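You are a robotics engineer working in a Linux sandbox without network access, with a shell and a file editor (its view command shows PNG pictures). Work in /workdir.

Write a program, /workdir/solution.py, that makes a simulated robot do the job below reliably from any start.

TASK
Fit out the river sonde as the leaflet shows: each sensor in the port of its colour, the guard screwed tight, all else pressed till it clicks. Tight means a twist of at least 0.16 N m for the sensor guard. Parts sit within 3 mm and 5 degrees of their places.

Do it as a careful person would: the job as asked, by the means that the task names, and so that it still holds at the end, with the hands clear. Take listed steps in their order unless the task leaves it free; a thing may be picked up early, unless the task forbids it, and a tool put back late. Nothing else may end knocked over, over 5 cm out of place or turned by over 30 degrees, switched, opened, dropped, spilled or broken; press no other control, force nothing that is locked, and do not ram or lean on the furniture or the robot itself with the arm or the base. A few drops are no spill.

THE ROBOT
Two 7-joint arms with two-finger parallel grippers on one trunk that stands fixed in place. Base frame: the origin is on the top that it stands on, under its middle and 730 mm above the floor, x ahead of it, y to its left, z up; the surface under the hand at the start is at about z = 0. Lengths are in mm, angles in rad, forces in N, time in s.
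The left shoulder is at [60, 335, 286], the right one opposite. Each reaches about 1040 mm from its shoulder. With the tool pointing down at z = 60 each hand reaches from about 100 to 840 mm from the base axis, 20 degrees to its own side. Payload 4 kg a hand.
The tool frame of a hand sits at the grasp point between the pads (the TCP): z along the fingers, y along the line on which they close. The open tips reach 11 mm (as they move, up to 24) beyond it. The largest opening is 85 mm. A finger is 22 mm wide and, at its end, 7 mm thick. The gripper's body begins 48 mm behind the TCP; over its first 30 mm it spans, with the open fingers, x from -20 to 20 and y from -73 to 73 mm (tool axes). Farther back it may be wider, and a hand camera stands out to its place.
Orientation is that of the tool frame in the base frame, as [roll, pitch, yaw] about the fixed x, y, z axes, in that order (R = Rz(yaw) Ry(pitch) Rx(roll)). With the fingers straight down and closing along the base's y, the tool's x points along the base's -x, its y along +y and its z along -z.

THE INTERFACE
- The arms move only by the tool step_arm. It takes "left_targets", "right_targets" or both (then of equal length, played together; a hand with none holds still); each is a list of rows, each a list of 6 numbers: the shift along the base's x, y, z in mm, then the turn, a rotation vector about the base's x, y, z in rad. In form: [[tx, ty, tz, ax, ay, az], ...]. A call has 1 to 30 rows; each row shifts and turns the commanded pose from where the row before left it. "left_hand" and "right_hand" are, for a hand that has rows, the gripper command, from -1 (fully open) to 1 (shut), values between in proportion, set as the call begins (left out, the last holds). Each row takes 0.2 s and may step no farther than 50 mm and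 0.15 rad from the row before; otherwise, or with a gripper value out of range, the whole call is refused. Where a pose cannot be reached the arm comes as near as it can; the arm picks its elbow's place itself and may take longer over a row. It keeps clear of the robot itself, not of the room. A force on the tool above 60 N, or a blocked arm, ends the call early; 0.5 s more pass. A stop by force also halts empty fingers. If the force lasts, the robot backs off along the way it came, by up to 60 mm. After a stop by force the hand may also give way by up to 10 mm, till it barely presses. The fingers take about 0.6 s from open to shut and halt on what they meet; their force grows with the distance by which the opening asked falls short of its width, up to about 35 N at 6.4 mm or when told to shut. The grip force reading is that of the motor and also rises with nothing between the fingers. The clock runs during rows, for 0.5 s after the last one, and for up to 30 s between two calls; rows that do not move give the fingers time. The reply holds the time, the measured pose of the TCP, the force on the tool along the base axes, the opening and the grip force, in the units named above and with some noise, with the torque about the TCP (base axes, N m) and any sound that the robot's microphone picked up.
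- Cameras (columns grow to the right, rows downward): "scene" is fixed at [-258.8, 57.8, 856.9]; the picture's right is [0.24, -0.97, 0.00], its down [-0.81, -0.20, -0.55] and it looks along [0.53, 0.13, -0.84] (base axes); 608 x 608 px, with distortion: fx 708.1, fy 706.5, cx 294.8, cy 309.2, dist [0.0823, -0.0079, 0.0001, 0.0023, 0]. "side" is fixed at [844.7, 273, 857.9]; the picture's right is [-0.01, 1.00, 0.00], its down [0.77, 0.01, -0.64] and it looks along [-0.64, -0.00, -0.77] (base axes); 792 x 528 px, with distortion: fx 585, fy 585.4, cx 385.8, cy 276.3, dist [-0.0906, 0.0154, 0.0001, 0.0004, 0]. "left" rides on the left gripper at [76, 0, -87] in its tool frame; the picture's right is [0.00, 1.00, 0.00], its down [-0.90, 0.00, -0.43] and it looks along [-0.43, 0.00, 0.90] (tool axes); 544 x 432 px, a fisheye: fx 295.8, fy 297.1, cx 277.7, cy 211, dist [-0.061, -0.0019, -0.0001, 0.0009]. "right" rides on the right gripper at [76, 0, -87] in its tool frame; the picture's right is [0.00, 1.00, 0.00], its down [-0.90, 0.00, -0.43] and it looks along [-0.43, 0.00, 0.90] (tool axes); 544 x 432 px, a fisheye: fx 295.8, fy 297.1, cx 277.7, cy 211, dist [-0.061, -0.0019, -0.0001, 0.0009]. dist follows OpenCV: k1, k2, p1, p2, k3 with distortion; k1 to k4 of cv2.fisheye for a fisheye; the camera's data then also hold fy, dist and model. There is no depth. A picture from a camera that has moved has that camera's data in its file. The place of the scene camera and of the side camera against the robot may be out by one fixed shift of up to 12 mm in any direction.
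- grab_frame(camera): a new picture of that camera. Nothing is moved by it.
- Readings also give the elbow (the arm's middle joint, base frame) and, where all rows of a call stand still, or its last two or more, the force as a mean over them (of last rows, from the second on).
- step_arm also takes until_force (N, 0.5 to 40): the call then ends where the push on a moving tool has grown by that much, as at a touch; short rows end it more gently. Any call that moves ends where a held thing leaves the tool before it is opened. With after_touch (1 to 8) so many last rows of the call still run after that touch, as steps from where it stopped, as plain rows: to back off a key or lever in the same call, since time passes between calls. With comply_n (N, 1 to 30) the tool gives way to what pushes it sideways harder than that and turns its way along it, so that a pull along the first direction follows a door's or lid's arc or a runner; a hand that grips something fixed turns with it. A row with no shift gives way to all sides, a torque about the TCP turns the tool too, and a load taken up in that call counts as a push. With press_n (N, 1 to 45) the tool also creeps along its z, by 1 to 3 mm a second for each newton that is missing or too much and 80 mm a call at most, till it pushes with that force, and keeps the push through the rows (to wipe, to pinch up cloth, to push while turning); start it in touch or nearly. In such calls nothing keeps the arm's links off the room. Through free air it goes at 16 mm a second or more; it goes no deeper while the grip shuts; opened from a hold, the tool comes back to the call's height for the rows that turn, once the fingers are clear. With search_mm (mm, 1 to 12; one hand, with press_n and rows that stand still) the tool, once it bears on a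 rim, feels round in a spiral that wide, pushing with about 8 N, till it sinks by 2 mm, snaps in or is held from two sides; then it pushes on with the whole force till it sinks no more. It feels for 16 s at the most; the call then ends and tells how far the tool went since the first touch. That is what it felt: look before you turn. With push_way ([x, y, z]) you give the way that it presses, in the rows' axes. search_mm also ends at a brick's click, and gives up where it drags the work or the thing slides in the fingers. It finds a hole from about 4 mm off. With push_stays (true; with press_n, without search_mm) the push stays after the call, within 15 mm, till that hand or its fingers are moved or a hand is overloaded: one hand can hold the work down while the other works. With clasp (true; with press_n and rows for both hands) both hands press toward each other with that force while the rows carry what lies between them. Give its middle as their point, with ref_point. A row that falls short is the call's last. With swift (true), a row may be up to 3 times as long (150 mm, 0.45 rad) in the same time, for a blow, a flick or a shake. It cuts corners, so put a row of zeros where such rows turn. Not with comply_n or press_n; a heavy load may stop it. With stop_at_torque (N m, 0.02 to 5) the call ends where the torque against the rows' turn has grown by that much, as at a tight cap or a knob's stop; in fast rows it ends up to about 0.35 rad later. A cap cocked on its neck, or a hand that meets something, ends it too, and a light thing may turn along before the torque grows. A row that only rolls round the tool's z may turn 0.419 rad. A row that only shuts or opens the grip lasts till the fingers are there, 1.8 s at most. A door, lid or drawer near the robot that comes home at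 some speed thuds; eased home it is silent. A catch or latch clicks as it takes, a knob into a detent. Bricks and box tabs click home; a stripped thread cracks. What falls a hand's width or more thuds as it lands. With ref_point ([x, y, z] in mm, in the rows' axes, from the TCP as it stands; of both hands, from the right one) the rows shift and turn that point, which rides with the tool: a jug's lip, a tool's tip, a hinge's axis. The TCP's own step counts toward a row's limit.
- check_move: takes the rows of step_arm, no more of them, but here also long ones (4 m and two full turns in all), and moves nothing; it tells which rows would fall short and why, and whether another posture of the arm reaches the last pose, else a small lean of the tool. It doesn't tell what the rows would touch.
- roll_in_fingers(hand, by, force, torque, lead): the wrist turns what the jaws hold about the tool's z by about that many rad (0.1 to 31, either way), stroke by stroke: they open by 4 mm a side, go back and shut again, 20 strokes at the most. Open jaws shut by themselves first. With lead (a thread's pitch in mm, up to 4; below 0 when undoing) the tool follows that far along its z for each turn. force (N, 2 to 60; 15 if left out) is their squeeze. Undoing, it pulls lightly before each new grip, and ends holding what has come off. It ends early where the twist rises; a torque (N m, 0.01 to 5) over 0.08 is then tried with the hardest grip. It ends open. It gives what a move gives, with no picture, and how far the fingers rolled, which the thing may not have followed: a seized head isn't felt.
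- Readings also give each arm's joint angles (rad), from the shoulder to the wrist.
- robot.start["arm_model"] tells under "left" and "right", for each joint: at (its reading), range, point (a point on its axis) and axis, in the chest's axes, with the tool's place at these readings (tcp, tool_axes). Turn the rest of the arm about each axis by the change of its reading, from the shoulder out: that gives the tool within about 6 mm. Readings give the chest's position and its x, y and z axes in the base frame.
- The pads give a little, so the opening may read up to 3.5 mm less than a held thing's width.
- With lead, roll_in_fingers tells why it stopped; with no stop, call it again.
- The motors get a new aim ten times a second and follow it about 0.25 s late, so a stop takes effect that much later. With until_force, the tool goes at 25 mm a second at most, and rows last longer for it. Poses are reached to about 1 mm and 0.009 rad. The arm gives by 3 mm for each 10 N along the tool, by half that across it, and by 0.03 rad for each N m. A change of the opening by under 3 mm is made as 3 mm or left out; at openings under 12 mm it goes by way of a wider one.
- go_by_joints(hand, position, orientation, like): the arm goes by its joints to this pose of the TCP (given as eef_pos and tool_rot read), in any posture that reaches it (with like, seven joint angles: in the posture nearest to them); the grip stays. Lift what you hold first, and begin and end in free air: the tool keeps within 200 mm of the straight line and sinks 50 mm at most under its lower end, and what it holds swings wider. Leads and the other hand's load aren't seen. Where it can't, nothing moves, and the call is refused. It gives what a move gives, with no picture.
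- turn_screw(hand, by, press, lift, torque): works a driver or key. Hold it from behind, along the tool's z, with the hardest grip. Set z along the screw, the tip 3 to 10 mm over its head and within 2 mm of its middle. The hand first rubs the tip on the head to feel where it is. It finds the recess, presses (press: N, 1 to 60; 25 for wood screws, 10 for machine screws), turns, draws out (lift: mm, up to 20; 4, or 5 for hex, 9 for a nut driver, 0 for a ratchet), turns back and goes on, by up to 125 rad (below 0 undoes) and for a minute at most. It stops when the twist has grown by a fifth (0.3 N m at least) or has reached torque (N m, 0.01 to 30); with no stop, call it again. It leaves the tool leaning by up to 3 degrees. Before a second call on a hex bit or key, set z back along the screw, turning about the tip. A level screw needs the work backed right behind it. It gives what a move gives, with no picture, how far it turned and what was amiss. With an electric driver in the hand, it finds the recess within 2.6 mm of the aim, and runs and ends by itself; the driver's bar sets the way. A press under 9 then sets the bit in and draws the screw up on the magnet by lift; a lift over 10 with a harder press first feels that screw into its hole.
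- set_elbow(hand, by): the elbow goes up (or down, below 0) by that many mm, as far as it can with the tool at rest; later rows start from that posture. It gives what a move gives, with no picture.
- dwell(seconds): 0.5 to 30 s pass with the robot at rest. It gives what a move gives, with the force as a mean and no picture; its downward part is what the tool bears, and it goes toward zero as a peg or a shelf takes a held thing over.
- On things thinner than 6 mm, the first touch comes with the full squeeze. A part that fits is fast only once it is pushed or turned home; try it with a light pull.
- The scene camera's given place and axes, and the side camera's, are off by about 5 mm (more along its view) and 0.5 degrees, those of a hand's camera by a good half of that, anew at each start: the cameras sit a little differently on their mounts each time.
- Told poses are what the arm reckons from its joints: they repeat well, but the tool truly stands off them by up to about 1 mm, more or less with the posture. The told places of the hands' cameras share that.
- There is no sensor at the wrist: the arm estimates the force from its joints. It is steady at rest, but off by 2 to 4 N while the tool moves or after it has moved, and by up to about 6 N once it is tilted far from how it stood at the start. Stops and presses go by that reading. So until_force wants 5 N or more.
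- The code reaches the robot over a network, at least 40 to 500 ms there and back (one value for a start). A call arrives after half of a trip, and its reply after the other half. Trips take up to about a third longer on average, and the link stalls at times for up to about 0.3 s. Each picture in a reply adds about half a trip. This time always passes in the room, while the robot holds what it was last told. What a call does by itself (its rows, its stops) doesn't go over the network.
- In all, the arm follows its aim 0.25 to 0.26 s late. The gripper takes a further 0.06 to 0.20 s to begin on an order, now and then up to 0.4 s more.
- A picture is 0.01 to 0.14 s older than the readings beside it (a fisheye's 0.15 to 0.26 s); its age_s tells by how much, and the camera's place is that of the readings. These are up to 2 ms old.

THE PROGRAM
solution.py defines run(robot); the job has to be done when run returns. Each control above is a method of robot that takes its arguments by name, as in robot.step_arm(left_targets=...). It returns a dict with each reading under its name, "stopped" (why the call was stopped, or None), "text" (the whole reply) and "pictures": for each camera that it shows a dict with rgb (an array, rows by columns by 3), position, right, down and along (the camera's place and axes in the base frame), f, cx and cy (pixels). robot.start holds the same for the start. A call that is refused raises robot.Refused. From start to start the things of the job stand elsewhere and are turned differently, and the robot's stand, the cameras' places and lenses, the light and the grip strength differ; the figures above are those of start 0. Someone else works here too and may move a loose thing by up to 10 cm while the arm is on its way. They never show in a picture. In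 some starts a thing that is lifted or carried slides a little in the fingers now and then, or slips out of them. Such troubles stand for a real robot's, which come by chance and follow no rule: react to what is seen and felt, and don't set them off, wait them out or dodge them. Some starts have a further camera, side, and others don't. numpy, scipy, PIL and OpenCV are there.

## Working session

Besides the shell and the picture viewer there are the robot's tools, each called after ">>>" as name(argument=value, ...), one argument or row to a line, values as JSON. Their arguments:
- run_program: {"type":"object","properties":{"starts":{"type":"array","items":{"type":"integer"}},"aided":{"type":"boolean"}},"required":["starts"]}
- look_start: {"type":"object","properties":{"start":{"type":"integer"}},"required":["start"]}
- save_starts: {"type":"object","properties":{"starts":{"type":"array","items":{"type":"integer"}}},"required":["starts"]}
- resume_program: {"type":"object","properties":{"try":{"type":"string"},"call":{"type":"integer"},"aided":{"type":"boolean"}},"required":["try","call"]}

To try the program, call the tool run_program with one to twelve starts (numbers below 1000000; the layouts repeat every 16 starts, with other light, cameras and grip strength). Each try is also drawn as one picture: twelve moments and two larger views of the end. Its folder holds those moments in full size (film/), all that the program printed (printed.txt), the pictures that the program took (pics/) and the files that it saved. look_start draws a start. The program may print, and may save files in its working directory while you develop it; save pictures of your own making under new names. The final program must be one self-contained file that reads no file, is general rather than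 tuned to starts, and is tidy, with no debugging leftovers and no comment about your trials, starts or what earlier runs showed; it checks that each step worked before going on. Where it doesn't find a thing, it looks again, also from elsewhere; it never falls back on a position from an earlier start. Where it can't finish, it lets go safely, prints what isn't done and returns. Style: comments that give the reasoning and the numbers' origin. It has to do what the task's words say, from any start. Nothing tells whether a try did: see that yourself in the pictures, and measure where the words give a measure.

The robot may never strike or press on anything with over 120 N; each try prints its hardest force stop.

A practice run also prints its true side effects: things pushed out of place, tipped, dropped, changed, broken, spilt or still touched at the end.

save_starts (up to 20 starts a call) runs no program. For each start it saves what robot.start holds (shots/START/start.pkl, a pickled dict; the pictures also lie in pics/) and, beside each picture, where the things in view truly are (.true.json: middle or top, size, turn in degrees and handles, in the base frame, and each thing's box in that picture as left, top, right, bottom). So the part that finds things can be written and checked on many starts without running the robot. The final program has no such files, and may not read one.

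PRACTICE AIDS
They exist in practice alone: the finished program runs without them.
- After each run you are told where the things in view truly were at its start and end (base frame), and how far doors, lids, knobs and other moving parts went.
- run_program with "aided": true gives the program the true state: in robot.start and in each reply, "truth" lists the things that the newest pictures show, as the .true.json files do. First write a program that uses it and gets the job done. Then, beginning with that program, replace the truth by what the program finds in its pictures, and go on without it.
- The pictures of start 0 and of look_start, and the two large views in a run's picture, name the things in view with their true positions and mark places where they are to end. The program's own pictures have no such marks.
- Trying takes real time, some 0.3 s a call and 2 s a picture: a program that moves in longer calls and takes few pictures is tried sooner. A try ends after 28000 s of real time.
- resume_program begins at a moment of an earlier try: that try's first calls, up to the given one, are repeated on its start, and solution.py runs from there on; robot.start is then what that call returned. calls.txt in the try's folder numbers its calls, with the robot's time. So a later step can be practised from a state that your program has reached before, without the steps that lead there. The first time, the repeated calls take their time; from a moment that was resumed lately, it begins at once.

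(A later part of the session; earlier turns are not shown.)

```bash
cd /workdir && ls dev src && wc -l src/*.py && cat src/10_geo.py src/20_view.py
```

```text
dev:
am1.py
base.py
build.sh
cam0.py
drop.py
e1.py
e2.py
e3.py
e4.py
e5.py
e6.py
eps.py
exp.py
fake.py
fdata.pkl
fdata.py
fit0.py
gdata.pkl
gdata.py
k2.py
kin.py
kin0.py
kin1.py
kin1000.txt
lay.py
layouts.pkl
leaf.png
lib0.py
logs.py
o.png
off.py
parts.png
replay.py
sc0.png
sc1.png
sc2.png
sc3.png
sdata.pkl
slips.py
sub.py
summ.py
t1.py
t10.py
t11.py
t12.py
t13.py
t14.py
t15.py
t16.py
t17.py
t18.py
t19.py
t2.py
t20.py
t21.py
t22.py
t23.py
t24.py
t25.py
t26.py
t3.py
t4.py
t5.py
t6.py
t7.py
t8.py
t9.py
tail.py
versions

src:
10_geo.py
20_view.py
30_find.py
40_arm.py
50_job.py
  112 src/10_geo.py
  210 src/20_view.py
  246 src/30_find.py
  398 src/40_arm.py
  544 src/50_job.py
 1510 total

import itertools
from collections import namedtuple

import cv2
import numpy as np
from scipy.ndimage import gaussian_filter, gaussian_filter1d, map_coordinates
from scipy.optimize import least_squares
from scipy.spatial.distance import cdist
from scipy.spatial.transform import Rotation

# --------------------------------------------------------------------------
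# Sizes in mm, measured on the parts with the hand cameras and by touch. The
# bench top is z = 0.
# --------------------------------------------------------------------------
COLOURS = ("yellow", "red", "blue", "green")   # leaflet, steps 2 and 3
FACE_Z = 83.0             # the sonde's face, which carries the ports
PORT_R = 15.56            # from the sonde's axis to a coloured port: they form a 22 mm square
RING_R, RING_Z = 7.0, 84.0   # outer radius and top of a port's coloured ring
PORT_DEPTH = 10.0         # a pin's tip sinks this far when it is home
HOLDER_Z = 37.0           # top of the holder
HOLDER_FLOOR = 7.0        # bottom of its holes
HOLDER_PITCH = 40.0
SENSOR_LEN, SENSOR_R = 80.0, 6.0
SLEEVE = (28.8, 74.9)     # the coloured sleeve, from the pin's tip; the black cap follows
WIPER_LEN, HUB_R, SHAFT_R = 102.0, 7.0, 4.0
BRUSH_LOW, BRUSH_TOP, BRUSH_REACH, BRUSH_WIDTH = 87.0, 91.0, 21.0, 6.0    # the arm that carries its brush
WIPER_SAG = 0.023         # rad: the brush's weight tips the wiper that way as far as its hole allows
GUARD_LEN, GUARD_R, RIB_R = 122.0, 29.0, 29.5   # the ribs on its bands make its outline
THREAD_BAND, TOP_BAND = 30.0, 24.0   # the guard's closed ends: the longer one is threaded
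GUARD_REST_Z = 74.0       # its foot when it lies on the start of the thread
GUARD_HOME_Z = 68.0       # and on the sonde's shoulder, three turns later
THREAD_PITCH = 2.0
SINKER_R, SINKER_H, SPIGOT_H = 29.0, 25.0, 7.5
SINKER_FACE_R, SPIGOT_FACE_R = 25.0, 23.0     # its flat faces, within their chamfers
LEAFLET_W, LEAFLET_H, LEAFLET_LEAN, LEAFLET_DEPTH = 420.0, 265.0, 0.5, 193.0

# The trunk: a foot, a plate on it and a pole that leans back; (end, end, radius).
TRUNK = (((0, 0, 0), (0, 0, 60), 50), ((-75, 0, 100), (45, 0, 100), 38),
         ((0, 0, 105), (-225, 0, 1000), 28))

UP = np.array([0.0, 0.0, 1.0])
DEG = np.pi / 180


class Trouble(Exception):
    """A step went wrong in a way that a fresh look and another try may mend."""


def unit(v):
    v = np.asarray(v, float)
    return v / np.maximum(np.linalg.norm(v, axis=-1, keepdims=True), 1e-9)


def wrap(angle):
    return (angle + np.pi) % (2 * np.pi) - np.pi


def level(angle):
    """The level unit vector(s) at this bearing."""
    return np.stack([np.cos(angle), np.sin(angle), 0 * np.asarray(angle, float)], -1)


def bearing(v):
    return np.arctan2(v[1], v[0])


def at_height(p, z):
    return np.array([p[0], p[1], z], float)


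def spin(vectors):
    """Rotation matrices of rotation vectors, in any batch shape."""
    v = np.asarray(vectors, float)
    return Rotation.from_rotvec(v.reshape(-1, 3)).as_matrix().reshape(v.shape + (3,))


def turn_between(a, b):
    """The rotation vector(s), in base axes, from orientation a to b."""
    m = b @ np.swapaxes(a, -1, -2)
    return Rotation.from_matrix(m.reshape(-1, 3, 3)).as_rotvec().reshape(m.shape[:-1])


def angle_between(a, b):
    return np.linalg.norm(turn_between(a, b))


def tool_axes(heading, lean=0.0):
    """Fingers down and closing level; the camera looks toward `heading`, and
    the fingers lean that way by `lean` (at 90 degrees the camera is beneath)."""
    return spin(UP * heading) @ spin([0, -lean, 0]) @ np.diag([-1.0, 1.0, -1.0])


def in_hand(tool, pose):
    """A pose (place, axes) as seen in the tool's axes."""
    return tool[1].T @ (pose[0] - tool[0]), tool[1].T @ pose[1]


def in_room(tool, hold):
    return tool[0] + tool[1] @ hold[0], tool[1] @ hold[1]


def across(axis):
    """Two unit vectors square to the axis and to each other."""
    a = unit(np.cross(axis, UP if abs(axis[2]) < 0.9 else [1.0, 0, 0]))
    return a, np.cross(axis, a)


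def to_segment(points, a, b):
    a, d = np.asarray(a, float), np.subtract(b, a, dtype=float)
    t = np.clip((points - a) @ d / max(d @ d, 1e-9), 0, 1)
    return np.linalg.norm(points - a - t[..., None] * d, axis=-1)


# --------------------------------------------------------------------------
# Pictures. Only the hand cameras are used: they can be taken to wherever a
# thing is, and their errors are those of the arm that has to reach it.
# --------------------------------------------------------------------------
CAMERA = np.array([76.0, 0.0, -87.0])     # in tool axes
# Half of the open gripper's outline, with a margin, in focal lengths from the picture's middle.
GRIPPER_OUTLINE = np.array([[0, 0.52], [0.21, 0.52], [0.34, 0.46], [0.28, 0.3], [0.28, 0.1], [0.43, 0.1],
                            [0.57, 0.27], [0.74, 0.29], [1.0, 0.55], [1.0, 0.8], [0, 0.8]])
# Where the four colours lie on the colour wheel once the bench is balanced to grey.
HUES = {"red": 0 * DEG, "yellow": 45 * DEG, "green": 136 * DEG, "blue": -134 * DEG}
WHEEL = np.array([[2, -1, -1] / np.sqrt(6), [0, 1, -1] / np.sqrt(2)])


# Features: each takes pixels in units of the bench's colour.
def light(rgb):
    return rgb.mean(-1)


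def dark(rgb):
    """1 for black plastic, 0 for the bench even in shadow (over 0.7 of its usual light)."""
    return np.clip((0.72 - light(rgb)) / 0.3, 0, 1)


def cream(rgb):
    """Paper and the wiper's head are lighter and yellower than anything grey."""
    return np.log(light(rgb) + 0.05) + 3 * (rgb[..., 0] - rgb[..., 2]) / (light(rgb) + 0.15)


def tinted(colour):
    """Linear in the pixel, so that a blurred edge stays where it is."""
    way = level(HUES[colour])[:2] @ WHEEL
    return lambda rgb: rgb @ way


def coloured(colour):
    """1 for this colour, 0 for grey and for hues over 34 degrees away."""
    def feature(rgb):
        along, aside = (rgb @ (level(HUES[colour] + k * np.pi / 2)[:2] @ WHEEL) for k in (0, 1))
        return np.clip((along - 1.5 * np.abs(aside)) / (light(rgb) + 0.15) / 0.35, 0, 1)
    return feature


# What makes an edge: a feature, its least fall per pixel, and whether a rise will do as well.
Edge = namedtuple("Edge", "feature least either_way", defaults=[False])


class View:
    """A hand camera's picture, and the way between places and pixels."""

    def __init__(self, picture, arm):
        # The picture's own place wanders by a millimetre against the tool's, so
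        # the camera is taken to ride rigidly on the tool as that is read.
        self.arm, self.tool = arm, arm.pose
        self.told_place, self.told_axes = in_room(self.tool, arm.camera)
        self.f = np.array([picture["f"], picture["fy"]])
        self.middle = np.array([picture["cx"], picture["cy"]])
        self.dist = picture["dist"]
        rgb = np.asarray(picture["rgb"], np.float32)
        self.clear = np.zeros(rgb.shape[:2], np.uint8)
        cv2.circle(self.clear, tuple(self.middle.astype(int).tolist()), int(0.96 * self.f[0]), 1, -1)
        for side in (1, -1):
            cv2.fillPoly(self.clear, [(GRIPPER_OUTLINE * [side, 1] * self.f + self.middle).astype(np.int32)], 0)
        self.rgb = rgb / np.maximum(np.median(rgb[self.clear > 0], axis=0), 1)

    @property
    def place(self):
        return self.told_place + self.told_axes @ self.arm.mount[:3]

    def pixels(self, points):
        q = (np.asarray(points, float) - self.place) @ (self.told_axes @ spin(self.arm.mount[3:]))
        r = np.hypot(q[..., 0], q[..., 1]) + 1e-9
        angle = np.minimum(np.arctan2(r, q[..., 2]), 1.6)
        radius = angle * np.polyval(list(self.dist[::-1]) + [1], angle ** 2)
        return q[..., :2] * (radius / r)[..., None] * self.f + self.middle

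    def at(self, pixels):
        """The colours at rows and columns of pixels, and whether each is in the clear."""
        u, v = np.moveaxis(pixels.astype(np.float32), -1, 0)
        return (cv2.remap(self.rgb, u, v, cv2.INTER_LINEAR, borderMode=cv2.BORDER_REPLICATE),
                cv2.remap(self.clear, u, v, cv2.INTER_NEAREST) > 0)

    def hide(self, points):
        """Strikes the convex body with these points on its outline off the picture."""
        pixels = self.pixels(points).reshape(-1, 2)
        pixels = pixels[np.linalg.norm((pixels - self.middle) / self.f, axis=1) < 1.25]
        if len(pixels) > 2:
            cv2.fillConvexPoly(self.clear, cv2.convexHull(pixels.astype(np.int32)), 0)

    def hide_ball(self, centre, radius):
        self.hide(circle(centre, unit(centre - self.place), radius, 12)[0])

    def edges(self, edge, points, outward, reach):
        """Searches up to `reach` pixels across an outline for the steepest fall of a
        feature: the pixels found, the ways searched and where there was an edge."""
        start = self.pixels(points)
        way = unit(self.pixels(points + 0.2 * outward) - start)
        steps = np.arange(-reach - 2, reach + 2.01, 0.25)
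        line, beside = start[:, None] + steps[:, None] * way[:, None], way[:, None, ::-1] * [1, -1]
        profile = edge.feature(np.mean([self.at(line + k * beside)[0] for k in (-1, 0, 1)], axis=0))
        fall = -4 * gaussian_filter1d(profile, 3, axis=1, order=1, mode="nearest")
        fall = np.abs(fall) if edge.either_way else fall
        rows, k = np.arange(len(start)), 8 + fall[:, 8:-8].argmax(1)
        before, peak, after = fall[rows, k - 1], fall[rows, k], fall[rows, k + 1]
        shift = steps[k] + 0.25 * np.clip(0.5 * (before - after) / np.minimum(before - 2 * peak + after, -1e-9), -1, 1)
        inside = ((start > 3) & (start < np.array(self.clear.shape[::-1]) - 4)).all(1)
        return start + shift[:, None] * way, way, inside & (peak > edge.least) & (peak >= np.maximum(before, after))


# Outlines: points, and at each a way that leads out of the region.
def circle(centre, axis, radius, n=36):
    a, b = across(axis)
    angles = np.linspace(0, 2 * np.pi, n, endpoint=False)[:, None]
    radial = np.cos(angles) * a + np.sin(angles) * b
    return centre + radius * radial, radial


def facing(eye, base, axis, radius, share):
    """Ways out from a cylinder's axis to the side that the eye sees; a share of 1 or -1 gives its edges."""
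    to_eye = eye - base - ((eye - base) @ axis) * axis
    angles = np.arccos(min(radius / np.linalg.norm(to_eye), 0.99)) * np.asarray(share, float)[:, None]
    return np.cos(angles) * unit(to_eye) + np.sin(angles) * np.cross(axis, unit(to_eye))


def flanks(eye, base, axis, radius, low, high, n=14):
    radial = np.repeat(facing(eye, base, axis, radius, [-1, 1]), n, axis=0)
    return base + np.tile(np.linspace(low, high, n), 2)[:, None] * axis + radius * radial, radial


def arc(eye, base, axis, radius, height, outward, n=11, far=False):
    """The near (or far) half of a cylinder's rim; the region ends there along outward * axis."""
    radial = facing(eye, base, axis, radius, np.linspace(-0.7, 0.7, n)) * (-1 if far else 1)
    return base + height * axis + radius * radial, np.tile(outward * axis, (n, 1))


def line(a, b, outward, n=8):
    return np.linspace(a, b, n), np.tile(outward, (n, 1))


def fit(outlines, spread, reaches):
    """Moves a model's outlines onto the edges in the pictures. outlines(x) lists
    (view, edge, points, ways out); x is expected to be zero, give or take
    `spread`. Returns x and the share of the outlines that lies on an edge."""
    spread = np.asarray(spread, float)
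    x = np.zeros(len(spread))
    for reach in reaches:
        found = [view.edges(*outline, reach) for view, *outline in outlines(x)]
        pixels, ways, sharp = (np.concatenate(column) for column in zip(*found))

        def gaps(x):
            model = np.vstack([view.pixels(points) for view, _, points, _ in outlines(x)])
            return ((model - pixels) * ways).sum(1)

        def costs(x):
            # Neighbouring points share their errors, so each counts as good to a
            # pixel only, and one that has found some other edge counts for little.
            gap = gaps(x)[sharp]
            return np.r_[gap / (1 + (gap / (0.3 * reach)) ** 2) ** 0.35, x / spread]

        x = least_squares(costs, x, x_scale=spread, max_nfev=12).x
    return x, np.mean(sharp & (np.abs(gaps(x)) < 1))


class Area:
    """A grid over the bench, on which the views vote for a thing's place."""

    def __init__(self, views, middle=(320, 60), reach=(420, 560), margin=0, cell=2.0):
        """A thing's middle is sought within `reach`; the grid goes on by `margin` for the rest of it."""
        self.views, self.cell = views, cell
        x, y = np.meshgrid(*(np.arange(-r - margin, r + margin, cell) for r in np.broadcast_to(reach, 2)))
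        self.points = np.stack([x + middle[0], y + middle[1], 0 * x], -1)
        self.free = (np.abs(np.stack([x, y], -1)) <= reach).all(-1)
        self.seen = {}

    def layer(self, feature, z):
        """A feature at this height, averaged over the views. Only what truly is at that
        height coincides in all of them; a lone witness among several counts for less."""
        if z not in self.seen:
            self.seen[z] = [view.at(view.pixels(self.points + z * UP)) for view in self.views]
        total = sum((feature(rgb).T * clear.T).T for rgb, clear in self.seen[z])
        count = sum(clear.astype(np.float32) for _, clear in self.seen[z])
        return (total.T / np.maximum(count, min(len(self.views), 1.5)).T).T.astype(np.float32)

    def match(self, stencils, angles=(0.0,), blur=2.0):
        """The score, place and angle at which the stencils gather the most.
        Each is a layer, followed by pairs of points and their weight in all."""
        best = (-np.inf, None, None)
        for angle in angles:
            score = 0
            for layer, *parts in stencils:
                points = np.vstack([points for points, _ in parts])
                weights = np.concatenate([np.ones(len(points)) * weight / len(points) for points, weight in parts])
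                cells = np.round(points @ spin(UP * angle).T / self.cell).astype(int)
                half = np.abs(cells).max(0)
                kernel = np.zeros((2 * half[1] + 1, 2 * half[0] + 1), np.float32)
                np.add.at(kernel, (cells[:, 1] + half[1], cells[:, 0] + half[0]), weights)
                score = score + cv2.filter2D(layer, -1, kernel, borderType=cv2.BORDER_CONSTANT)
            score = np.where(self.free, cv2.GaussianBlur(score, (0, 0), blur / self.cell), -1)
            k = np.unravel_index(score.argmax(), score.shape)
            best = max(best, (float(score[k]), self.points[k], angle), key=lambda b: b[0])
        return best


def patch(xs, ys):
    return np.array([(x, y, 0.0) for x in xs for y in ys])


def ring(radius, n=12):
    return circle(np.zeros(3), UP, radius, n)[0]
```

```bash
cd /workdir && cat src/30_find.py
```

```text
# --------------------------------------------------------------------------
# Finding things. A part's pose is (base, axes): the base is the middle of the
# end that goes on first, z runs from there along the part, and the wiper's x
# is the way its brush points. A search gives a score, 1 at the very best, and
# a rough pose; a fit makes that exact.
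# --------------------------------------------------------------------------
# The ports as the leaflet shows them from above, by their bearing from the way the brush points.
PORT_BEARINGS = {"red": 45 * DEG, "blue": 135 * DEG, "green": -135 * DEG, "yellow": -45 * DEG}
ORIGIN = np.zeros(3)


def port(sonde, name):
    middle, angle = sonde
    return middle + (PORT_R * level(angle + PORT_BEARINGS[name]) if name in COLOURS else 0)


def pointing(axis):
    """The axes of a part whose top is that way; its y is level."""
    return spin(UP * bearing(axis)) @ spin([0, np.arccos(np.clip(axis[2], -1, 1)), 0])


def end_for_end(pose, length):
    return pose[0] + length * pose[1][:, 2], pose[1] @ np.diag([1.0, -1, -1])


def slot(holder, k):
    """The holder has four holes for sensors and then a narrower one for the wiper."""
    middle, angle = holder
    return at_height(middle + (k - 2) * HOLDER_PITCH * level(angle), HOLDER_FLOOR)


def search_leaflet(area, facing_angle):
    """By its outline: paper within, none before its lower edge or past its slanted sides."""
    def paper(z):
        return np.clip(area.layer(cream, z), -0.1, 0.45)

    along, half = np.arange(-200, 201, 4), LEAFLET_W / 2
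    stencils = [(paper(2.0), (patch([4, 8], along), 1.2), (patch([-6, -10], along), -1.2))]
    for z in (20.0, 60.0, 100.0, 140.0):
        stencils.append((paper(z), (patch([LEAFLET_LEAN * z], [6 - half, half - 6]), 0.25),
                         (patch([LEAFLET_LEAN * z], [-10 - half, half + 10]), -0.25)))
    score, foot, angle = area.match(stencils, facing_angle + np.arange(-44, 45, 2) * DEG, blur=3)
    return score, (foot, level(angle))


def search_sonde(area):
    stencils = [(area.layer(coloured(c), RING_Z), (port((ORIGIN, 0.0), c) + ring(RING_R - 2), 0.25)) for c in COLOURS]
    score, middle, angle = area.match(stencils, np.arange(-180, 180, 10) * DEG)
    return score, (middle + RING_Z * UP, angle)


def sleeve_layer(area, colour):
    return np.mean([area.layer(coloured(colour), HOLDER_FLOOR + s) for s in (40.0, 54.0, 68.0)], axis=0)


def search_holder(area, filled):
    """By its five holes. A sensor shows a sleeve from the side and a black cap from
    above, the wiper a cream head, and an empty hole is a black dot."""
    sleeves = np.max([sleeve_layer(area, colour) for colour in COLOURS], axis=0)
    caps, holes = area.layer(dark, HOLDER_FLOOR + SENSOR_LEN), area.layer(dark, HOLDER_Z)
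    head = np.clip(area.layer(cream, HOLDER_FLOOR + WIPER_LEN), -0.2, 0.6)
    stencils = []
    for layer, slots, within, around in ((sleeves, [k for k in range(4) if filled[k]], 0.2, -0.1),
                                         (caps, [k for k in range(4) if filled[k]], 0.12, -0.12),
                                         (head, [4] if filled[4] else [], 0.2, -0.2),
                                         (holes, [k for k in range(5) if not filled[k]], 0.2, -0.2)):
        centres = [at_height(slot((ORIGIN, 0.0), k), 0) for k in slots]
        if centres:
            stencils.append((layer, *[(c + ring(2.5), within) for c in centres],
                             *[(c + ring(12), around) for c in centres]))
    score, middle, angle = area.match(stencils, np.arange(-180, 180, 4) * DEG)
    return score, (middle, angle)


def sort_sensors(area, holder):
    """Which colour stands in which of the holder's holes."""
    near = [np.linalg.norm((area.points - slot(holder, k))[..., :2], axis=-1) < 8 for k in range(4)]
    votes = {colour: [layer[cells].mean() for cells in near]
             for colour in COLOURS for layer in [sleeve_layer(area, colour)]}
    return list(max(itertools.permutations(COLOURS), key=lambda order: sum(votes[c][k] for k, c in enumerate(order))))


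def search_sensor(area, colour):
    sleeve, cap = sleeve_layer(area, colour), area.layer(dark, HOLDER_FLOOR + SENSOR_LEN)
    score, place, _ = area.match([(sleeve, (ring(4), 0.7)), (cap, (ring(4), 0.3), (ring(9), -0.3))], blur=1)
    return score, (place + HOLDER_FLOOR * UP, np.eye(3))


def search_wiper(area):
    """A cream disc with a cream arm, and grey beside them."""
    hub, brush = (np.clip(area.layer(cream, HOLDER_FLOOR + s), -0.2, 0.7) for s in (WIPER_LEN, BRUSH_TOP))
    stencils = [(hub, (ring(4.5), 0.7), (ring(10), -0.7)),
                (brush, (patch(range(10, 21), [-1, 1]), 0.5), (patch(range(10, 21), [-6, 6]), -0.5))]
    score, place, angle = area.match(stencils, np.arange(-180, 180, 6) * DEG, blur=1)
    axes = spin(UP * angle) @ spin([0, WIPER_SAG, 0])
    return score, (place + (HOLDER_FLOOR + WIPER_LEN) * UP - WIPER_LEN * axes[:, 2], axes)


def search_guard(area):
    """Lying on the bench: a black oblong with light all round. Its ends are told apart later."""
    along, aside = np.arange(-56, 57, 4), np.arange(-24, 25, 4)
    stencil = (area.layer(dark, GUARD_R), (patch(along, aside), 1), (patch(along, [-39, -35, 35, 39]), -0.8),
               (patch([-80, -74, 74, 80], aside), -0.4))
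    score, middle, angle = area.match([stencil], np.arange(0, 180, 6) * DEG)
    return score, (middle + GUARD_R * UP - GUARD_LEN / 2 * level(angle), pointing(level(angle)))


def search_sinker(area, flipped):
    """Steel is lighter than the bench from one side and darker from another, so
    only the direction of its edges is used: square to the radius, all round."""
    def edge_way(rgb):
        dy, dx = np.gradient(cv2.GaussianBlur(np.log(light(rgb) + 0.05), (0, 0), 0.8))
        return np.stack([dx * dx - dy * dy, 2 * dx * dy], -1) / (dx * dx + dy * dy + 0.012 ** 2)[..., None]

    ways, rim = area.layer(edge_way, SINKER_H), ring(SPIGOT_FACE_R if flipped else SINKER_FACE_R, 72)
    double = level(2 * bearing(rim.T))
    score, middle, _ = area.match([(ways[..., k].copy(), (rim, double[:, k])) for k in (0, 1)], blur=1.5)
    return score, end_for_end((middle, np.eye(3)), SINKER_H) if flipped else (middle, np.eye(3))


def search_rod(area, name):
    """A sensor or the wiper in any attitude. Layers are stacked to a volume, and random
    rods are bred to fit what should show along them: (feature, from, to, weight)."""
    def hub(rgb):
        return np.clip(cv2.morphologyEx(cream(rgb), cv2.MORPH_TOPHAT, disc(22)), 0, 0.6) / 0.6

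    def shaft(rgb):
        # Round steel has dark flanks under any light, and its glint is blurred away.
        tone = cv2.GaussianBlur(np.log(light(rgb) + 0.05), (0, 0), 1.6 / area.cell)
        return np.clip(cv2.morphologyEx(tone, cv2.MORPH_BLACKHAT, disc(14)), 0, 0.25) / 0.25

    def disc(mm):
        return cv2.getStructuringElement(cv2.MORPH_ELLIPSE, (2 * int(mm / area.cell / 2) + 1,) * 2)

    if name == "wiper":
        marks = [(hub, 91, 99, 0.5), (hub, 107, 113, -0.2), (shaft, 12, 78, 0.5), (dark, 20, 70, -0.1)]
    else:
        tint = coloured(name)
        marks = [(tint, 32, 72, 0.7), (tint, 18, 25, -0.3), (tint, 80, 87, -0.3), (dark, 76, 79, 0.3), (dark, 22, 26, -0.15)]
    cell, corner = np.array([area.cell, area.cell, 4.0]), area.points[0, 0]
    volumes = {feature: np.stack([area.layer(feature, z).T for z in np.arange(0, 180, cell[2])], -1)
               for feature in {mark[0] for mark in marks}}

    def scores(ends):
        axis = unit(ends[:, 1] - ends[:, 0])
        total = np.clip(np.minimum(ends[:, 0, 2], ends[:, 1, 2]), None, 0) / 20      # nothing is under the bench
        for feature, low, high, weight in marks:
            points = ends[:, :1] + np.linspace(low, high, (high - low) // 4 + 2)[:, None] * axis[:, None]
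            total += weight * map_coordinates(volumes[feature], ((points - corner) / cell).T, order=1).mean(0)
        return total

    random, (feature, low, high, _), n = np.random.default_rng(0), marks[0], 40000
    chance = (gaussian_filter(volumes[feature], 2.5 / cell) * area.free.T[..., None]).astype(float) ** 4 + 1e-12
    cells = random.choice(chance.size, n, p=chance.ravel() / chance.sum())
    anchors, axis = corner + cell * np.transpose(np.unravel_index(cells, chance.shape)), unit(random.normal(size=(n, 3)))
    ends = (anchors - random.uniform(low, high, (n, 1)) * axis)[:, None] + np.array([[0], [high]]) * axis[:, None]
    for scatter in (6, 4, 3, 2, 1):
        best = ends[np.argsort(-scores(ends))[:400]]
        ends = np.vstack([best] + [best + random.normal(0, scatter, best.shape) for _ in range(15)])
    final = scores(ends)
    base, top = ends[final.argmax()]
    return final.max(), (base, pointing(unit(top - base)))


def outlines_of(name, view, pose, free):
    """The edges that a part shows to a view; `free` is false while its pin is in a hole."""
    base, (front, side, axis) = pose[0], pose[1].T

    def rod(radius):
        return view.place, base, axis, radius

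    if name in COLOURS:
        sleeve, low = Edge(tinted(name), 0.015), SLEEVE[0] if free else HOLDER_Z - HOLDER_FLOOR + 4
        lines = [(sleeve, flanks(*rod(SENSOR_R), low + 2, SLEEVE[1] - 2)), (sleeve, arc(*rod(SENSOR_R), SLEEVE[1], 1))]
        lines += [(sleeve, arc(*rod(SENSOR_R), low, -1))] * free
    elif name == "wiper":
        end = base + BRUSH_LOW * axis + BRUSH_REACH * front
        lines = [(Edge(light, 0.03, True), arc(*rod(HUB_R - 0.5), WIPER_LEN, 1, far=True)),
                 (Edge(light, 0.05), line(end - 2 * side, end + 2 * side, front))]
        for way in (side, -side):
            # Where a side of the brush's arm shows, the outline is its lower edge.
            shows = (view.place - base) @ way > BRUSH_WIDTH / 2
            corner = end + BRUSH_WIDTH / 2 * way + (0 if shows else BRUSH_TOP - BRUSH_LOW) * axis
            lines.append((Edge(light, 0.02, True), line(corner - 8 * front, corner, way, 10)))
    elif name == "guard":
        black, along = Edge(lambda rgb: -light(rgb), 0.04), (view.place - base) @ axis
        foot = [flanks(*rod(RIB_R), 3, TOP_BAND - 3, 8), arc(*rod(GUARD_R), 0, -1, 15, far=along < 0)]
        top = [flanks(*rod(RIB_R), GUARD_LEN - TOP_BAND + 3, GUARD_LEN - 3, 8),
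               arc(*rod(GUARD_R), GUARD_LEN, 1, 15, far=along > GUARD_LEN)]
        # In the hand, the end away from the camera is behind the gripper.
        lines = [(black, outline) for outline in (foot + top if not free else foot if along < GUARD_LEN / 2 else top)]
    else:
        steel = Edge(light, 0.008, True)
        height, radius = (SINKER_H, SINKER_FACE_R) if axis[2] > 0 else (0.0, SPIGOT_FACE_R)
        lines = [(steel, circle(base + height * axis, axis, radius, 48)), (steel, arc(*rod(SINKER_R), SPIGOT_H, -1, 15))]
    return [(view, edge, *outline) for edge, outline in lines]


def brush_turn(view, pose):
    """How far the wiper has spun from this pose. Its shaft has edges like those of
    the brush's arm, so the arm is sought by its yellow tint, which holds in shadow."""
    def tint(ys, angle):
        points = (patch(np.arange(12, BRUSH_REACH, 0.5), ys) + BRUSH_TOP * UP) @ (pose[1] @ spin(UP * angle)).T
        rgb = view.at(view.pixels(pose[0] + points[None]))[0]
        return np.mean((light(rgb) - rgb[..., 2]) / (light(rgb) + 0.1))

    return max(np.arange(-40, 41) * DEG, key=lambda a: tint(np.linspace(-2.5, 2.5, 7), a) - tint([-4.5, -3.5, 3.5, 4.5], a))


def fit_part(name, views, pose, pivot, axes, spread, free, reaches=(8, 4, 2)):
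    """Fits a pose that may shift along the given axes and turn round them at the pivot."""
    def moved(x):
        turn = spin(axes @ x[3:])
        return pivot + axes @ x[:3] + turn @ (pose[0] - pivot), turn @ pose[1]

    x, share = fit(lambda x: [o for view in views for o in outlines_of(name, view, moved(x), free)], spread, reaches)
    return share, moved(x), x


def calibrate(arm, views, sonde):
    """Finds the camera's error on its mount together with the sonde's place, from
    the ports' rings as seen from several sides. Returns the share that fits."""
    def outlines(x):
        arm.mount, arm.sonde = x[:6], (sonde[0] + x[6:9], sonde[1] + x[9])
        return [(view, Edge(tinted(c), 0.02), *circle(port(arm.sonde, c), UP, RING_R + x[10], 16))
                for view in views for c in COLOURS]

    # The mount is said to be off by about 3 mm and 0.3 degrees; the face's height is known.
    x, share = fit(outlines, [3, 3, 4] + [0.3 * DEG] * 3 + [10, 10, 0.3, 10 * DEG, 0.3], (12, 6, 3, 2))
    outlines(x)
    return share


def right_way_round(views, pose):
    """The guard's pose with the longer band at its base. At 27 mm from an end the short
    band has given way to windows, while the long one still looks as it does at 20."""
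    base, axis, change = pose[0], pose[1][:, 2], np.zeros(2)
    for view in views:
        surface = base + GUARD_R * facing(view.place, base, axis, GUARD_R, np.linspace(-0.8, 0.8, 49))
        for k, (end, inward) in enumerate(((0, 1), (GUARD_LEN, -1))):
            band, between = (surface[:, None] + (end + inward * s[:, None]) * axis for s in (np.r_[19:23], np.r_[26:29]))
            band, between = (np.log(light(view.at(view.pixels(p))[0]) + 0.1).mean(1) for p in (band, between))
            change[k] += np.abs(gaussian_filter1d(between - band, 1.0)).mean()
    return pose if change[0] < change[1] else end_for_end(pose, GUARD_LEN)
```

```bash
cd /workdir && cat src/40_arm.py
```

```text
# --------------------------------------------------------------------------
# Arms. The robot keeps clear of itself but not of the room, and it picks the
# elbow's place by taking the smallest joint step for each row. So each route
# is played through on a model first.
# --------------------------------------------------------------------------
class Chain:
    """One arm's kinematics, for whole batches of poses at a time."""

    def __init__(self, start, side):
        model = start["arm_model"][side]
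        origin, axes = np.array(start["chest position"]), np.array(start["chest axes"])
        self.reading = np.array(model["at"])
        self.low, self.high = np.array(model["range"]).T
        self.points = np.array(model["point"]) @ axes + origin
        self.axes = unit(np.array(model["axis"]) @ axes)
        self.tcp = np.array(model["tcp"]) @ axes + origin
        self.tool = Rotation.from_matrix((np.array(model["tool_axes"]) @ axes).T).as_matrix()
        # With all joints at zero the arm stands straight up, its axes along z and y in turn.
        tcp, self.upright, joints, along = self.forward(np.zeros(7))
        self.signs = np.sign(along.sum(1))
        self.shoulder = at_height(joints[0], joints[1, 2])
        self.links = np.diff([joints[1, 2], joints[3, 2], joints[5, 2], tcp[2]])

    def forward(self, q):
        """The TCP, the tool's axes, and a point and the axis of each joint."""
        q = np.asarray(q, float)
        turns = spin(self.axes * (q - self.reading)[..., None])
        R, t = np.broadcast_to(np.eye(3), q.shape[:-1] + (3, 3)), np.zeros(q.shape[:-1] + (3,))
        joints, along = [], []
        for i in range(7):
            joints.append(R @ self.points[i] + t)
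            along.append(R @ self.axes[i])
            R = R @ turns[..., i, :, :]
            t = joints[-1] - R @ self.points[i]
        return R @ self.tcp + t, R @ self.tool, np.stack(joints, -2), np.stack(along, -2)

    def toward(self, q, p, R):
        """The smallest joint step toward a pose nearby, and how far off (mm) q was."""
        tcp, tool, joints, along = self.forward(q)
        J = np.concatenate([np.cross(along, tcp[..., None, :] - joints) / 1000, along], -1)
        gap = np.concatenate([(p - tcp) / 1000, turn_between(tool, R)], -1)
        step = J @ np.linalg.solve(np.swapaxes(J, -1, -2) @ J + 1e-5 * np.eye(6), gap[..., None])
        return q + np.clip(step[..., 0], -0.5, 0.5), 1000 * np.linalg.norm(gap, axis=-1)

    def posture(self, p, R, swivel=0.0):
        """Joint angles for a pose, with the elbow `swivel` off its highest place
        (NaN if out of reach): a shoulder-elbow-wrist triangle, then polished."""
        upper, fore, hand = self.links
        wrist = p - hand * R[..., 2] - self.shoulder
        span, n = np.linalg.norm(wrist, axis=-1, keepdims=True), unit(wrist)
        cos = np.clip((upper ** 2 + span ** 2 - fore ** 2) / (2 * upper * span), -0.999, 0.999)
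        aside, swivel = unit(np.cross(UP, n)), np.asarray(swivel)[..., None]
        u = n * cos + np.sqrt(1 - cos ** 2) * (np.cross(n, aside) * np.cos(swivel) + aside * np.sin(swivel))
        v = unit(wrist - upper * u)
        hinge = unit(np.cross(u, v))

        def zyz(m):
            return np.stack([np.arctan2(m[..., 1, 2], m[..., 0, 2]), np.arccos(np.clip(m[..., 2, 2], -1, 1)),
                             np.arctan2(m[..., 2, 1], -m[..., 2, 0])], -1)

        def untwisted(angles, k):
            flipped = wrap(angles * [1, -1, 1] + [np.pi, 0, np.pi])
            return np.where(np.abs(angles[..., k:k + 1]) > 0.75 * np.pi, flipped, angles)

        first = untwisted(zyz(np.stack([np.cross(hinge, u), hinge, u], -1)), 2)
        last = untwisted(zyz(np.stack([np.cross(hinge, v), hinge, v], -2) @ R @ self.upright.T), 0)
        bend = np.arccos(np.clip((u * v).sum(-1, keepdims=True), -1, 1))
        q = np.concatenate([first, bend, last], -1) * self.signs
        for _ in range(4):
            q, off = self.toward(q, p, R)
        return np.where(off[..., None] < 1, q, np.nan)

    def follow(self, q, p, R):
        """The postures that the robot will take along a dense row of poses."""
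        postures = []
        for k in range(len(p)):
            for _ in range(2):
                q, off = self.toward(q, p[k], R[k])
            if off > 10:
                return None
            postures.append(q)
        return np.array(postures)

    def slack(self, q):
        """How far the joint nearest its end still is from it."""
        return np.minimum(q - self.low, self.high - q).min(-1)


# Balls (x, y, z, radius; tool axes) that cover the hand behind the fingers:
# palm, finger links, camera and the wrist's housing.
HAND_BALLS = np.array([[0, 0, -80, 40], [0, 0, -125, 52], [0, 48, -52, 26], [0, -48, -52, 26],
                       [83, 0, -97, 23], [55, 25, -160, 26], [55, -25, -160, 26]], float)
OPEN_FINGERS = np.array([[0, 52, -2, 15], [0, -52, -2, 15]], float)
STILL = [[0.0] * 6]


def dense(poses, mm=25.0, rad=0.1):
    """Poses at small steps along straight moves through the given ones."""
    ps, Rs = [poses[0][0]], [poses[0][1]]
    for (p0, R0), (p1, R1) in zip(poses, poses[1:]):
        turn = turn_between(R0, R1)
        n = int(max(np.linalg.norm(p1 - p0) / mm, np.linalg.norm(turn) / rad) + 0.999)
        for k in range(1, n + 1):
            ps.append(p0 + (p1 - p0) * k / n)
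            Rs.append(spin(turn * k / n) @ R0)
    return np.array(ps), np.array(Rs)


def rows_along(p, R):
    return np.hstack([np.diff(p, axis=0), turn_between(R[:-1], R[1:])]).tolist()


class Room:
    """What the arms have to keep clear of."""

    def __init__(self):
        self.things = {}      # name: (end, end, radius, top), an upright body round a line on the bench
        self.leaflet = None   # middle of its lower edge, and the level way into it
        self.bench = None     # the sonde's place, and the level way to the back wall

    def distance(self, points, ignore=()):
        d = [points[..., 2]]
        d += [to_segment(points, a, b) - r for a, b, r in TRUNK]
        for name, (a, b, radius, top) in self.things.items():
            if name not in ignore:
                aside, over = to_segment(points[..., :2], a[:2], b[:2]) - radius, points[..., 2] - top
                d.append(np.where((aside > 0) & (over > 0), np.hypot(aside, over), np.maximum(aside, over)))
        if self.leaflet is not None:
            foot, inward = self.leaflet
            deep, aside = (points - foot) @ inward, (points - foot) @ np.cross(UP, inward)
            d.append(np.max([(LEAFLET_LEAN * points[..., 2] - deep) / np.hypot(1, LEAFLET_LEAN),
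                             points[..., 2] - LEAFLET_H, deep - LEAFLET_DEPTH,
                             np.abs(aside) - LEAFLET_W / 2 - 15], axis=0))
        if self.bench is not None:
            # The sonde is screwed square to the bench, near its middle: the walls
            # stand over 350 mm behind it and over 590 mm to either side.
            middle, inward = self.bench
            d.append(350 - (points - middle) @ inward)
            d.append(590 - np.abs((points - middle) @ np.cross(UP, inward)))
        return np.min(d, axis=0)


class Arm:
    """One arm: its readings, its moves and the routes that are safe for it."""

    def __init__(self, robot, side, room, readings):
        self.robot, self.side, self.room, self.readings = robot, side, room, readings
        self.chain = Chain(robot.start, side)
        self.other = None
        self.load = OPEN_FINGERS         # balls round the fingers and what they hold
        told = robot.start["pictures"][side]
        axes = Rotation.from_matrix(np.array([told[k] for k in ("right", "down", "along")]).T).as_matrix()
        self.camera = in_hand(self.pose, (told["position"], axes))
        self.mount = np.zeros(6)         # the camera's error on its mount: shift and turn, in its own axes
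        self.sonde = None                # the sonde as this arm reckons its place
        self.parked = False
        self.clicked = False             # whether a click was heard since this was last cleared
        self.aim = self.pose             # the commanded pose, from which rows count

    @property
    def pose(self):
        return (np.array(self.readings[self.side + "_eef_pos"]),
                Rotation.from_euler("xyz", self.readings[self.side + "_tool_rot"]).as_matrix())

    @property
    def q(self):
        return np.array(self.readings[self.side + "_joint angles"])

    @property
    def opening(self):
        return self.readings[self.side + "_opening"]

    def call(self, name, **arguments):
        reply = getattr(self.robot, name)(**arguments)
        self.readings.update(reply)
        self.clicked |= any(word in str(reply.get("heard")) for word in ("snap", "click"))
        return reply

    def step(self, rows, opening=None, **options):
        """Plays rows, 30 to a call, and keeps track of the commanded pose."""
        if opening is not None:
            options[self.side + "_hand"] = float(np.clip(1 - 2 * opening / 85, -1, 1))
        for k in range(0, len(rows), 30):
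            part = [[float(x) for x in row] for row in rows[k:k + 30]]
            reply = self.call("step_arm", **{self.side + "_targets": part}, **options)
            p, R = self.aim
            for row in part:
                p, R = p + row[:3], spin(row[3:]) @ R
            # Poses are reached to about 1 mm and 0.009 rad; more means that a
            # stop, a press or a limit has moved the commanded pose.
            short = np.linalg.norm(self.pose[0] - p) > 2.5 or angle_between(R, self.pose[1]) > 0.025
            self.aim = self.pose if short or reply["stopped"] or "press_n" in options else (p, R)
            if "left the tool" in (reply["stopped"] or ""):
                raise Trouble("the part slipped out of the %s hand" % self.side)
            if reply["stopped"] or "out of reach" in reply["text"]:
                break
        return reply

    def move(self, p, R=None, mm=40.0, **options):
        """A straight move in rows of `mm`."""
        rows = rows_along(*dense([self.aim, (p, self.aim[1] if R is None else R)], mm, 0.12))
        return self.step(rows or STILL, **options)

    def creep(self, p, force=8.0, mm=5.0):
        """A slow straight move that ends at a touch; says whether there was one.
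        A stop comes 0.25 s late and the arm gives 0.3 mm/N, so 1.5 mm rows overshoot by 6 N."""
        return bool(self.move(p, mm=mm, until_force=force)["stopped"])

    def reach(self, p):
        """Creeps through what should be free air, and says whether it was. The force
        reading jumps at times, so a stop counts only if it comes twice at one place."""
        stops = []
        while self.creep(p):
            stops.append(self.pose[0])
            if len(stops) > 3 or len(stops) > 1 and np.linalg.norm(stops[-1] - stops[-2]) < 2.5:
                return False
            self.move(self.aim[0] - 5 * unit(p - self.aim[0]))
        return True

    def settle(self, p, R=None):
        """Takes out what the arm is short of a pose close by, as its readings tell.
        About 0.3 mm of that is new with every move, so later gaps count for less."""
        R = self.aim[1] if R is None else R
        for share in (1.0, 0.6, 0.4):
            gap = np.r_[p - self.pose[0], turn_between(self.pose[1], R)]
            if np.linalg.norm(gap[:2]) < 0.45 and abs(gap[2]) < 0.8 and np.linalg.norm(gap[3:]) < 0.005:
                return
            n = int(max(np.linalg.norm(gap[:3]) / 10, np.linalg.norm(gap[3:]) / 0.1)) + 1
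            self.step([share * gap / n] * n + STILL)
        if np.linalg.norm(p - self.pose[0]) > 3 or angle_between(R, self.pose[1]) > 0.03:
            raise Trouble("the %s arm falls short of its aim" % self.side)

    def grip(self, opening):
        """Opens or shuts the fingers and gives them their 0.6 s."""
        self.step(STILL * 3, opening=opening)
        return self.opening

    def look(self):
        """A picture is up to 0.26 s old and the arm lags as much, so it rests first."""
        self.step(STILL)
        return View(self.robot.grab_frame(camera=self.side)["pictures"][self.side], self)

    def balls(self, q, load):
        """Centres and radii of balls that cover the arm in these postures."""
        tcp, tool, joints, _ = self.chain.forward(q)
        shoulder, elbow, wrist = (joints[..., k, None, :] for k in (1, 3, 5))
        share = np.linspace(0, 1, 6)[1:, None]
        hand = np.vstack([HAND_BALLS, load])
        centres = [shoulder + share[1:] * (elbow - shoulder), elbow + share * (wrist - elbow),
                   wrist + share[:2] * 1.1 * (tcp[..., None, :] - wrist),
                   tcp[..., None, :] + hand[:, :3] @ np.swapaxes(tool, -1, -2)]
        return np.concatenate(centres, -2), np.r_[[50.0] * 4, [46.0] * 7, hand[:, 3]]

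    def clearance(self, q, load, ignore=(), other_q=None):
        """The least gap between the arm and the room, the shoulders' columns and the other arm."""
        centres, radii = self.balls(q, load)
        gap = self.room.distance(centres, ignore)
        for arm in (self, self.other):
            column = to_segment(centres, at_height(arm.chain.shoulder, 0), arm.chain.shoulder) - 50
            gap = np.minimum(gap, column)
        theirs, sizes = self.other.balls(self.other.q if other_q is None else other_q, OPEN_FINGERS)
        gap = np.minimum(gap, (cdist(centres.reshape(-1, 3), theirs) - sizes - 25).min(-1).reshape(gap.shape))
        return (gap - radii).min(-1)

    def rest(self):
        """The posture to wait in: upright over its own foot, so that the other arm can
        pass beneath the hand, which is turned inward if a wall is near."""
        inward = -np.sign(self.chain.shoulder[1]) * self.chain.signs[0]
        for turn in (0.0, 0.3, 0.6):
            posture = np.array([inward * turn, -0.25, 0, 0.6, 0, 1.85, np.clip(self.q[6], -2.4, 2.4)])
            centres, radii = self.balls(posture, OPEN_FINGERS)
            if (self.room.distance(centres) - radii).min() > 28:
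                break
        return posture

    def rate(self, options, load=np.zeros((0, 4)), ignore=()):
        """For each option, a list of poses to go through: how awkward it is for
        this arm (inf: impossible), and the best posture for its first pose."""
        p = np.array([[pose[0] for pose in option] for option in options])
        R = np.array([[pose[1] for pose in option] for option in options])
        costs, firsts, waiting = [], [], self.other.rest()
        for swivel in (0.0, 0.45, -0.45):
            q = self.chain.posture(p, R, swivel)
            reached = ~np.isnan(q).any(-1)
            q = np.nan_to_num(q)
            slack, gap = self.chain.slack(q), self.clearance(q, load, ignore, waiting)
            cost = (4 * np.clip(0.35 - slack, 0, None) + np.clip(50 - gap, 0, None) / 30
                    + 2 * np.clip(0.6 - q[..., 3], 0, None)             # a stretched elbow
                    + np.clip(0.35 - np.abs(q[..., 5]), 0, None))       # a straight wrist
            possible = reached & (slack > 0.05) & (gap > 6) & (q[..., 3] > 0.3)
            smooth = (np.abs(np.diff(q, axis=1)).max(-1) < 1.2).all(-1)
            costs.append(np.where(possible.all(-1) & smooth, cost.max(-1) + abs(swivel), np.inf))
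            firsts.append(q[:, 0])
        best = np.argmin(costs, axis=0)
        return np.min(costs, axis=0), np.array(firsts)[best, np.arange(len(options))]

    def route(self, goal, posture, then):
        """Dense poses to the goal, or None. They follow an even turn of all joints,
        which keeps these off their ends, and are raised as far as the room demands."""
        even = np.linspace(self.q, posture, int(np.abs(posture - self.q).max() / 0.15) + 2)
        p, R, _, _ = self.chain.forward(even)
        share = np.linspace(0, 1, len(p))[:, None]
        p = p + (1 - share) * (self.aim[0] - p[0]) + share * (goal[0] - p[-1])
        R[0], R[-1] = self.aim[1], goal[1]
        ends, best = self.clearance(even[[0, -1]], self.load), (-np.inf, None)
        for floor in (0, 190, 225, 260, 300, 340, 385, 430):
            raised = [(at_height(a, max(a[2], floor)), b) for a, b in zip(p, R)]
            path = dense([self.aim] + raised + [goal])
            postures = self.chain.follow(self.q, *path)
            if postures is None or self.chain.slack(postures).min() < min(0.03, self.chain.slack(self.q) - 0.005):
                continue
            # 25 mm of room is wanted, but less has to do near an end that has less.
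            wanted, gap = np.full(len(postures), 25.0), self.clearance(postures, self.load)
            for end, pose in zip(ends, (self.aim, goal)):
                wanted = np.minimum(wanted, end - 3 + 0.1 * np.linalg.norm((path[0] - pose[0])[:, :2], axis=1))
            onward = self.chain.follow(postures[-1], *dense([goal] + then))
            if onward is None or self.chain.slack(onward).min() < 0.03 or (gap < np.minimum(wanted, 6)).any():
                continue
            if (gap >= wanted).all():
                return path
            best = max(best, ((gap - wanted).min(), path), key=lambda b: b[0])
        return best[1]

    def robot_agrees(self, path, then):
        """Asks the robot, which knows its own body best, about a route."""
        keep = np.unique(np.linspace(0, len(path[0]) - 1, 30 - len(then)).round().astype(int))
        p = np.array(list(path[0][keep]) + [pose[0] for pose in then])
        R = np.array(list(path[1][keep]) + [pose[1] for pose in then])
        try:
            return len(p) < 2 or "every row is in reach" in self.robot.check_move(
                **{self.side + "_targets": rows_along(p, R)})["text"]
        except self.robot.Refused:      # too long to be asked about in one go
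            return True

    def by_joints(self, posture):
        """Goes by the joints if that way is free; it also puts the elbow back up."""
        even = np.linspace(self.q, posture, 40)
        gap = self.clearance(even, self.load)
        if gap.min() < min(25, gap[0] - 3, gap[-1] - 3):
            return False
        p, R, _, _ = self.chain.forward(posture)
        try:
            reply = self.call("go_by_joints", hand=self.side, position=p.tolist(), like=posture.tolist(),
                              orientation=Rotation.from_matrix(R).as_euler("xyz").tolist())
        except self.robot.Refused:
            return False
        self.aim = self.pose
        return not reply["stopped"]

    def travel(self, poses, posture, opening=None):
        """Goes to the first pose so that straight moves through the others can follow."""
        goal, then = poses[0], list(poses[1:])
        path = self.route(goal, posture, then)
        if path is None:
            here = self.chain.posture(*self.pose)
            drifted = np.abs(here - self.q).max() > 0.25 and self.chain.slack(here) > 0.03
            if drifted and self.by_joints(here):
                path = self.route(goal, posture, then)
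        if path is None and self.by_joints(posture):
            path = self.route(goal, posture, then)
        if path is None or not self.robot_agrees(path, then):
            return False
        self.parked = False
        # A part is carried at 75 mm/s, so that it isn't flung if it slips.
        path = thinned(*path) if self.load is OPEN_FINGERS else dense(list(zip(*thinned(*path))), 15, 0.08)
        reply = self.step(rows_along(*path) + STILL, opening=opening)
        if reply["stopped"]:
            raise Trouble("the %s arm met something on its way" % self.side)
        return np.linalg.norm(self.pose[0] - goal[0]) < 4

    def go_to_best(self, options, extra=0.0, opening=None, **rating):
        """Travels to the handiest option that works and returns its index."""
        cost, postures = self.rate(options, **rating)
        cost = cost + extra + 0.1 * np.abs(postures - self.q).max(-1)
        for k in np.argsort(cost)[:6]:
            if np.isfinite(cost[k]) and self.travel(options[k], postures[k], opening):
                return k
        raise Trouble("the %s arm finds no way there" % self.side)

    def park(self):
        posture = self.rest()
        if not self.parked and not self.travel([self.chain.forward(posture)[:2]], posture):
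            raise Trouble("the %s arm can't get out of the way" % self.side)
        self.parked = True


def thinned(p, R):
    """Drops poses from a dense route as long as a row stays under 45 mm and 0.14 rad."""
    keep = [0]
    for k in range(1, len(p) - 1):
        step = p[k + 1] - p[keep[-1]]
        corner = to_segment(p[k], p[keep[-1]], p[k + 1]) > 2
        if corner or np.linalg.norm(step) > 45 or angle_between(R[keep[-1]], R[k + 1]) > 0.14:
            keep.append(k)
    keep.append(len(p) - 1)
    return p[keep], R[keep]
```

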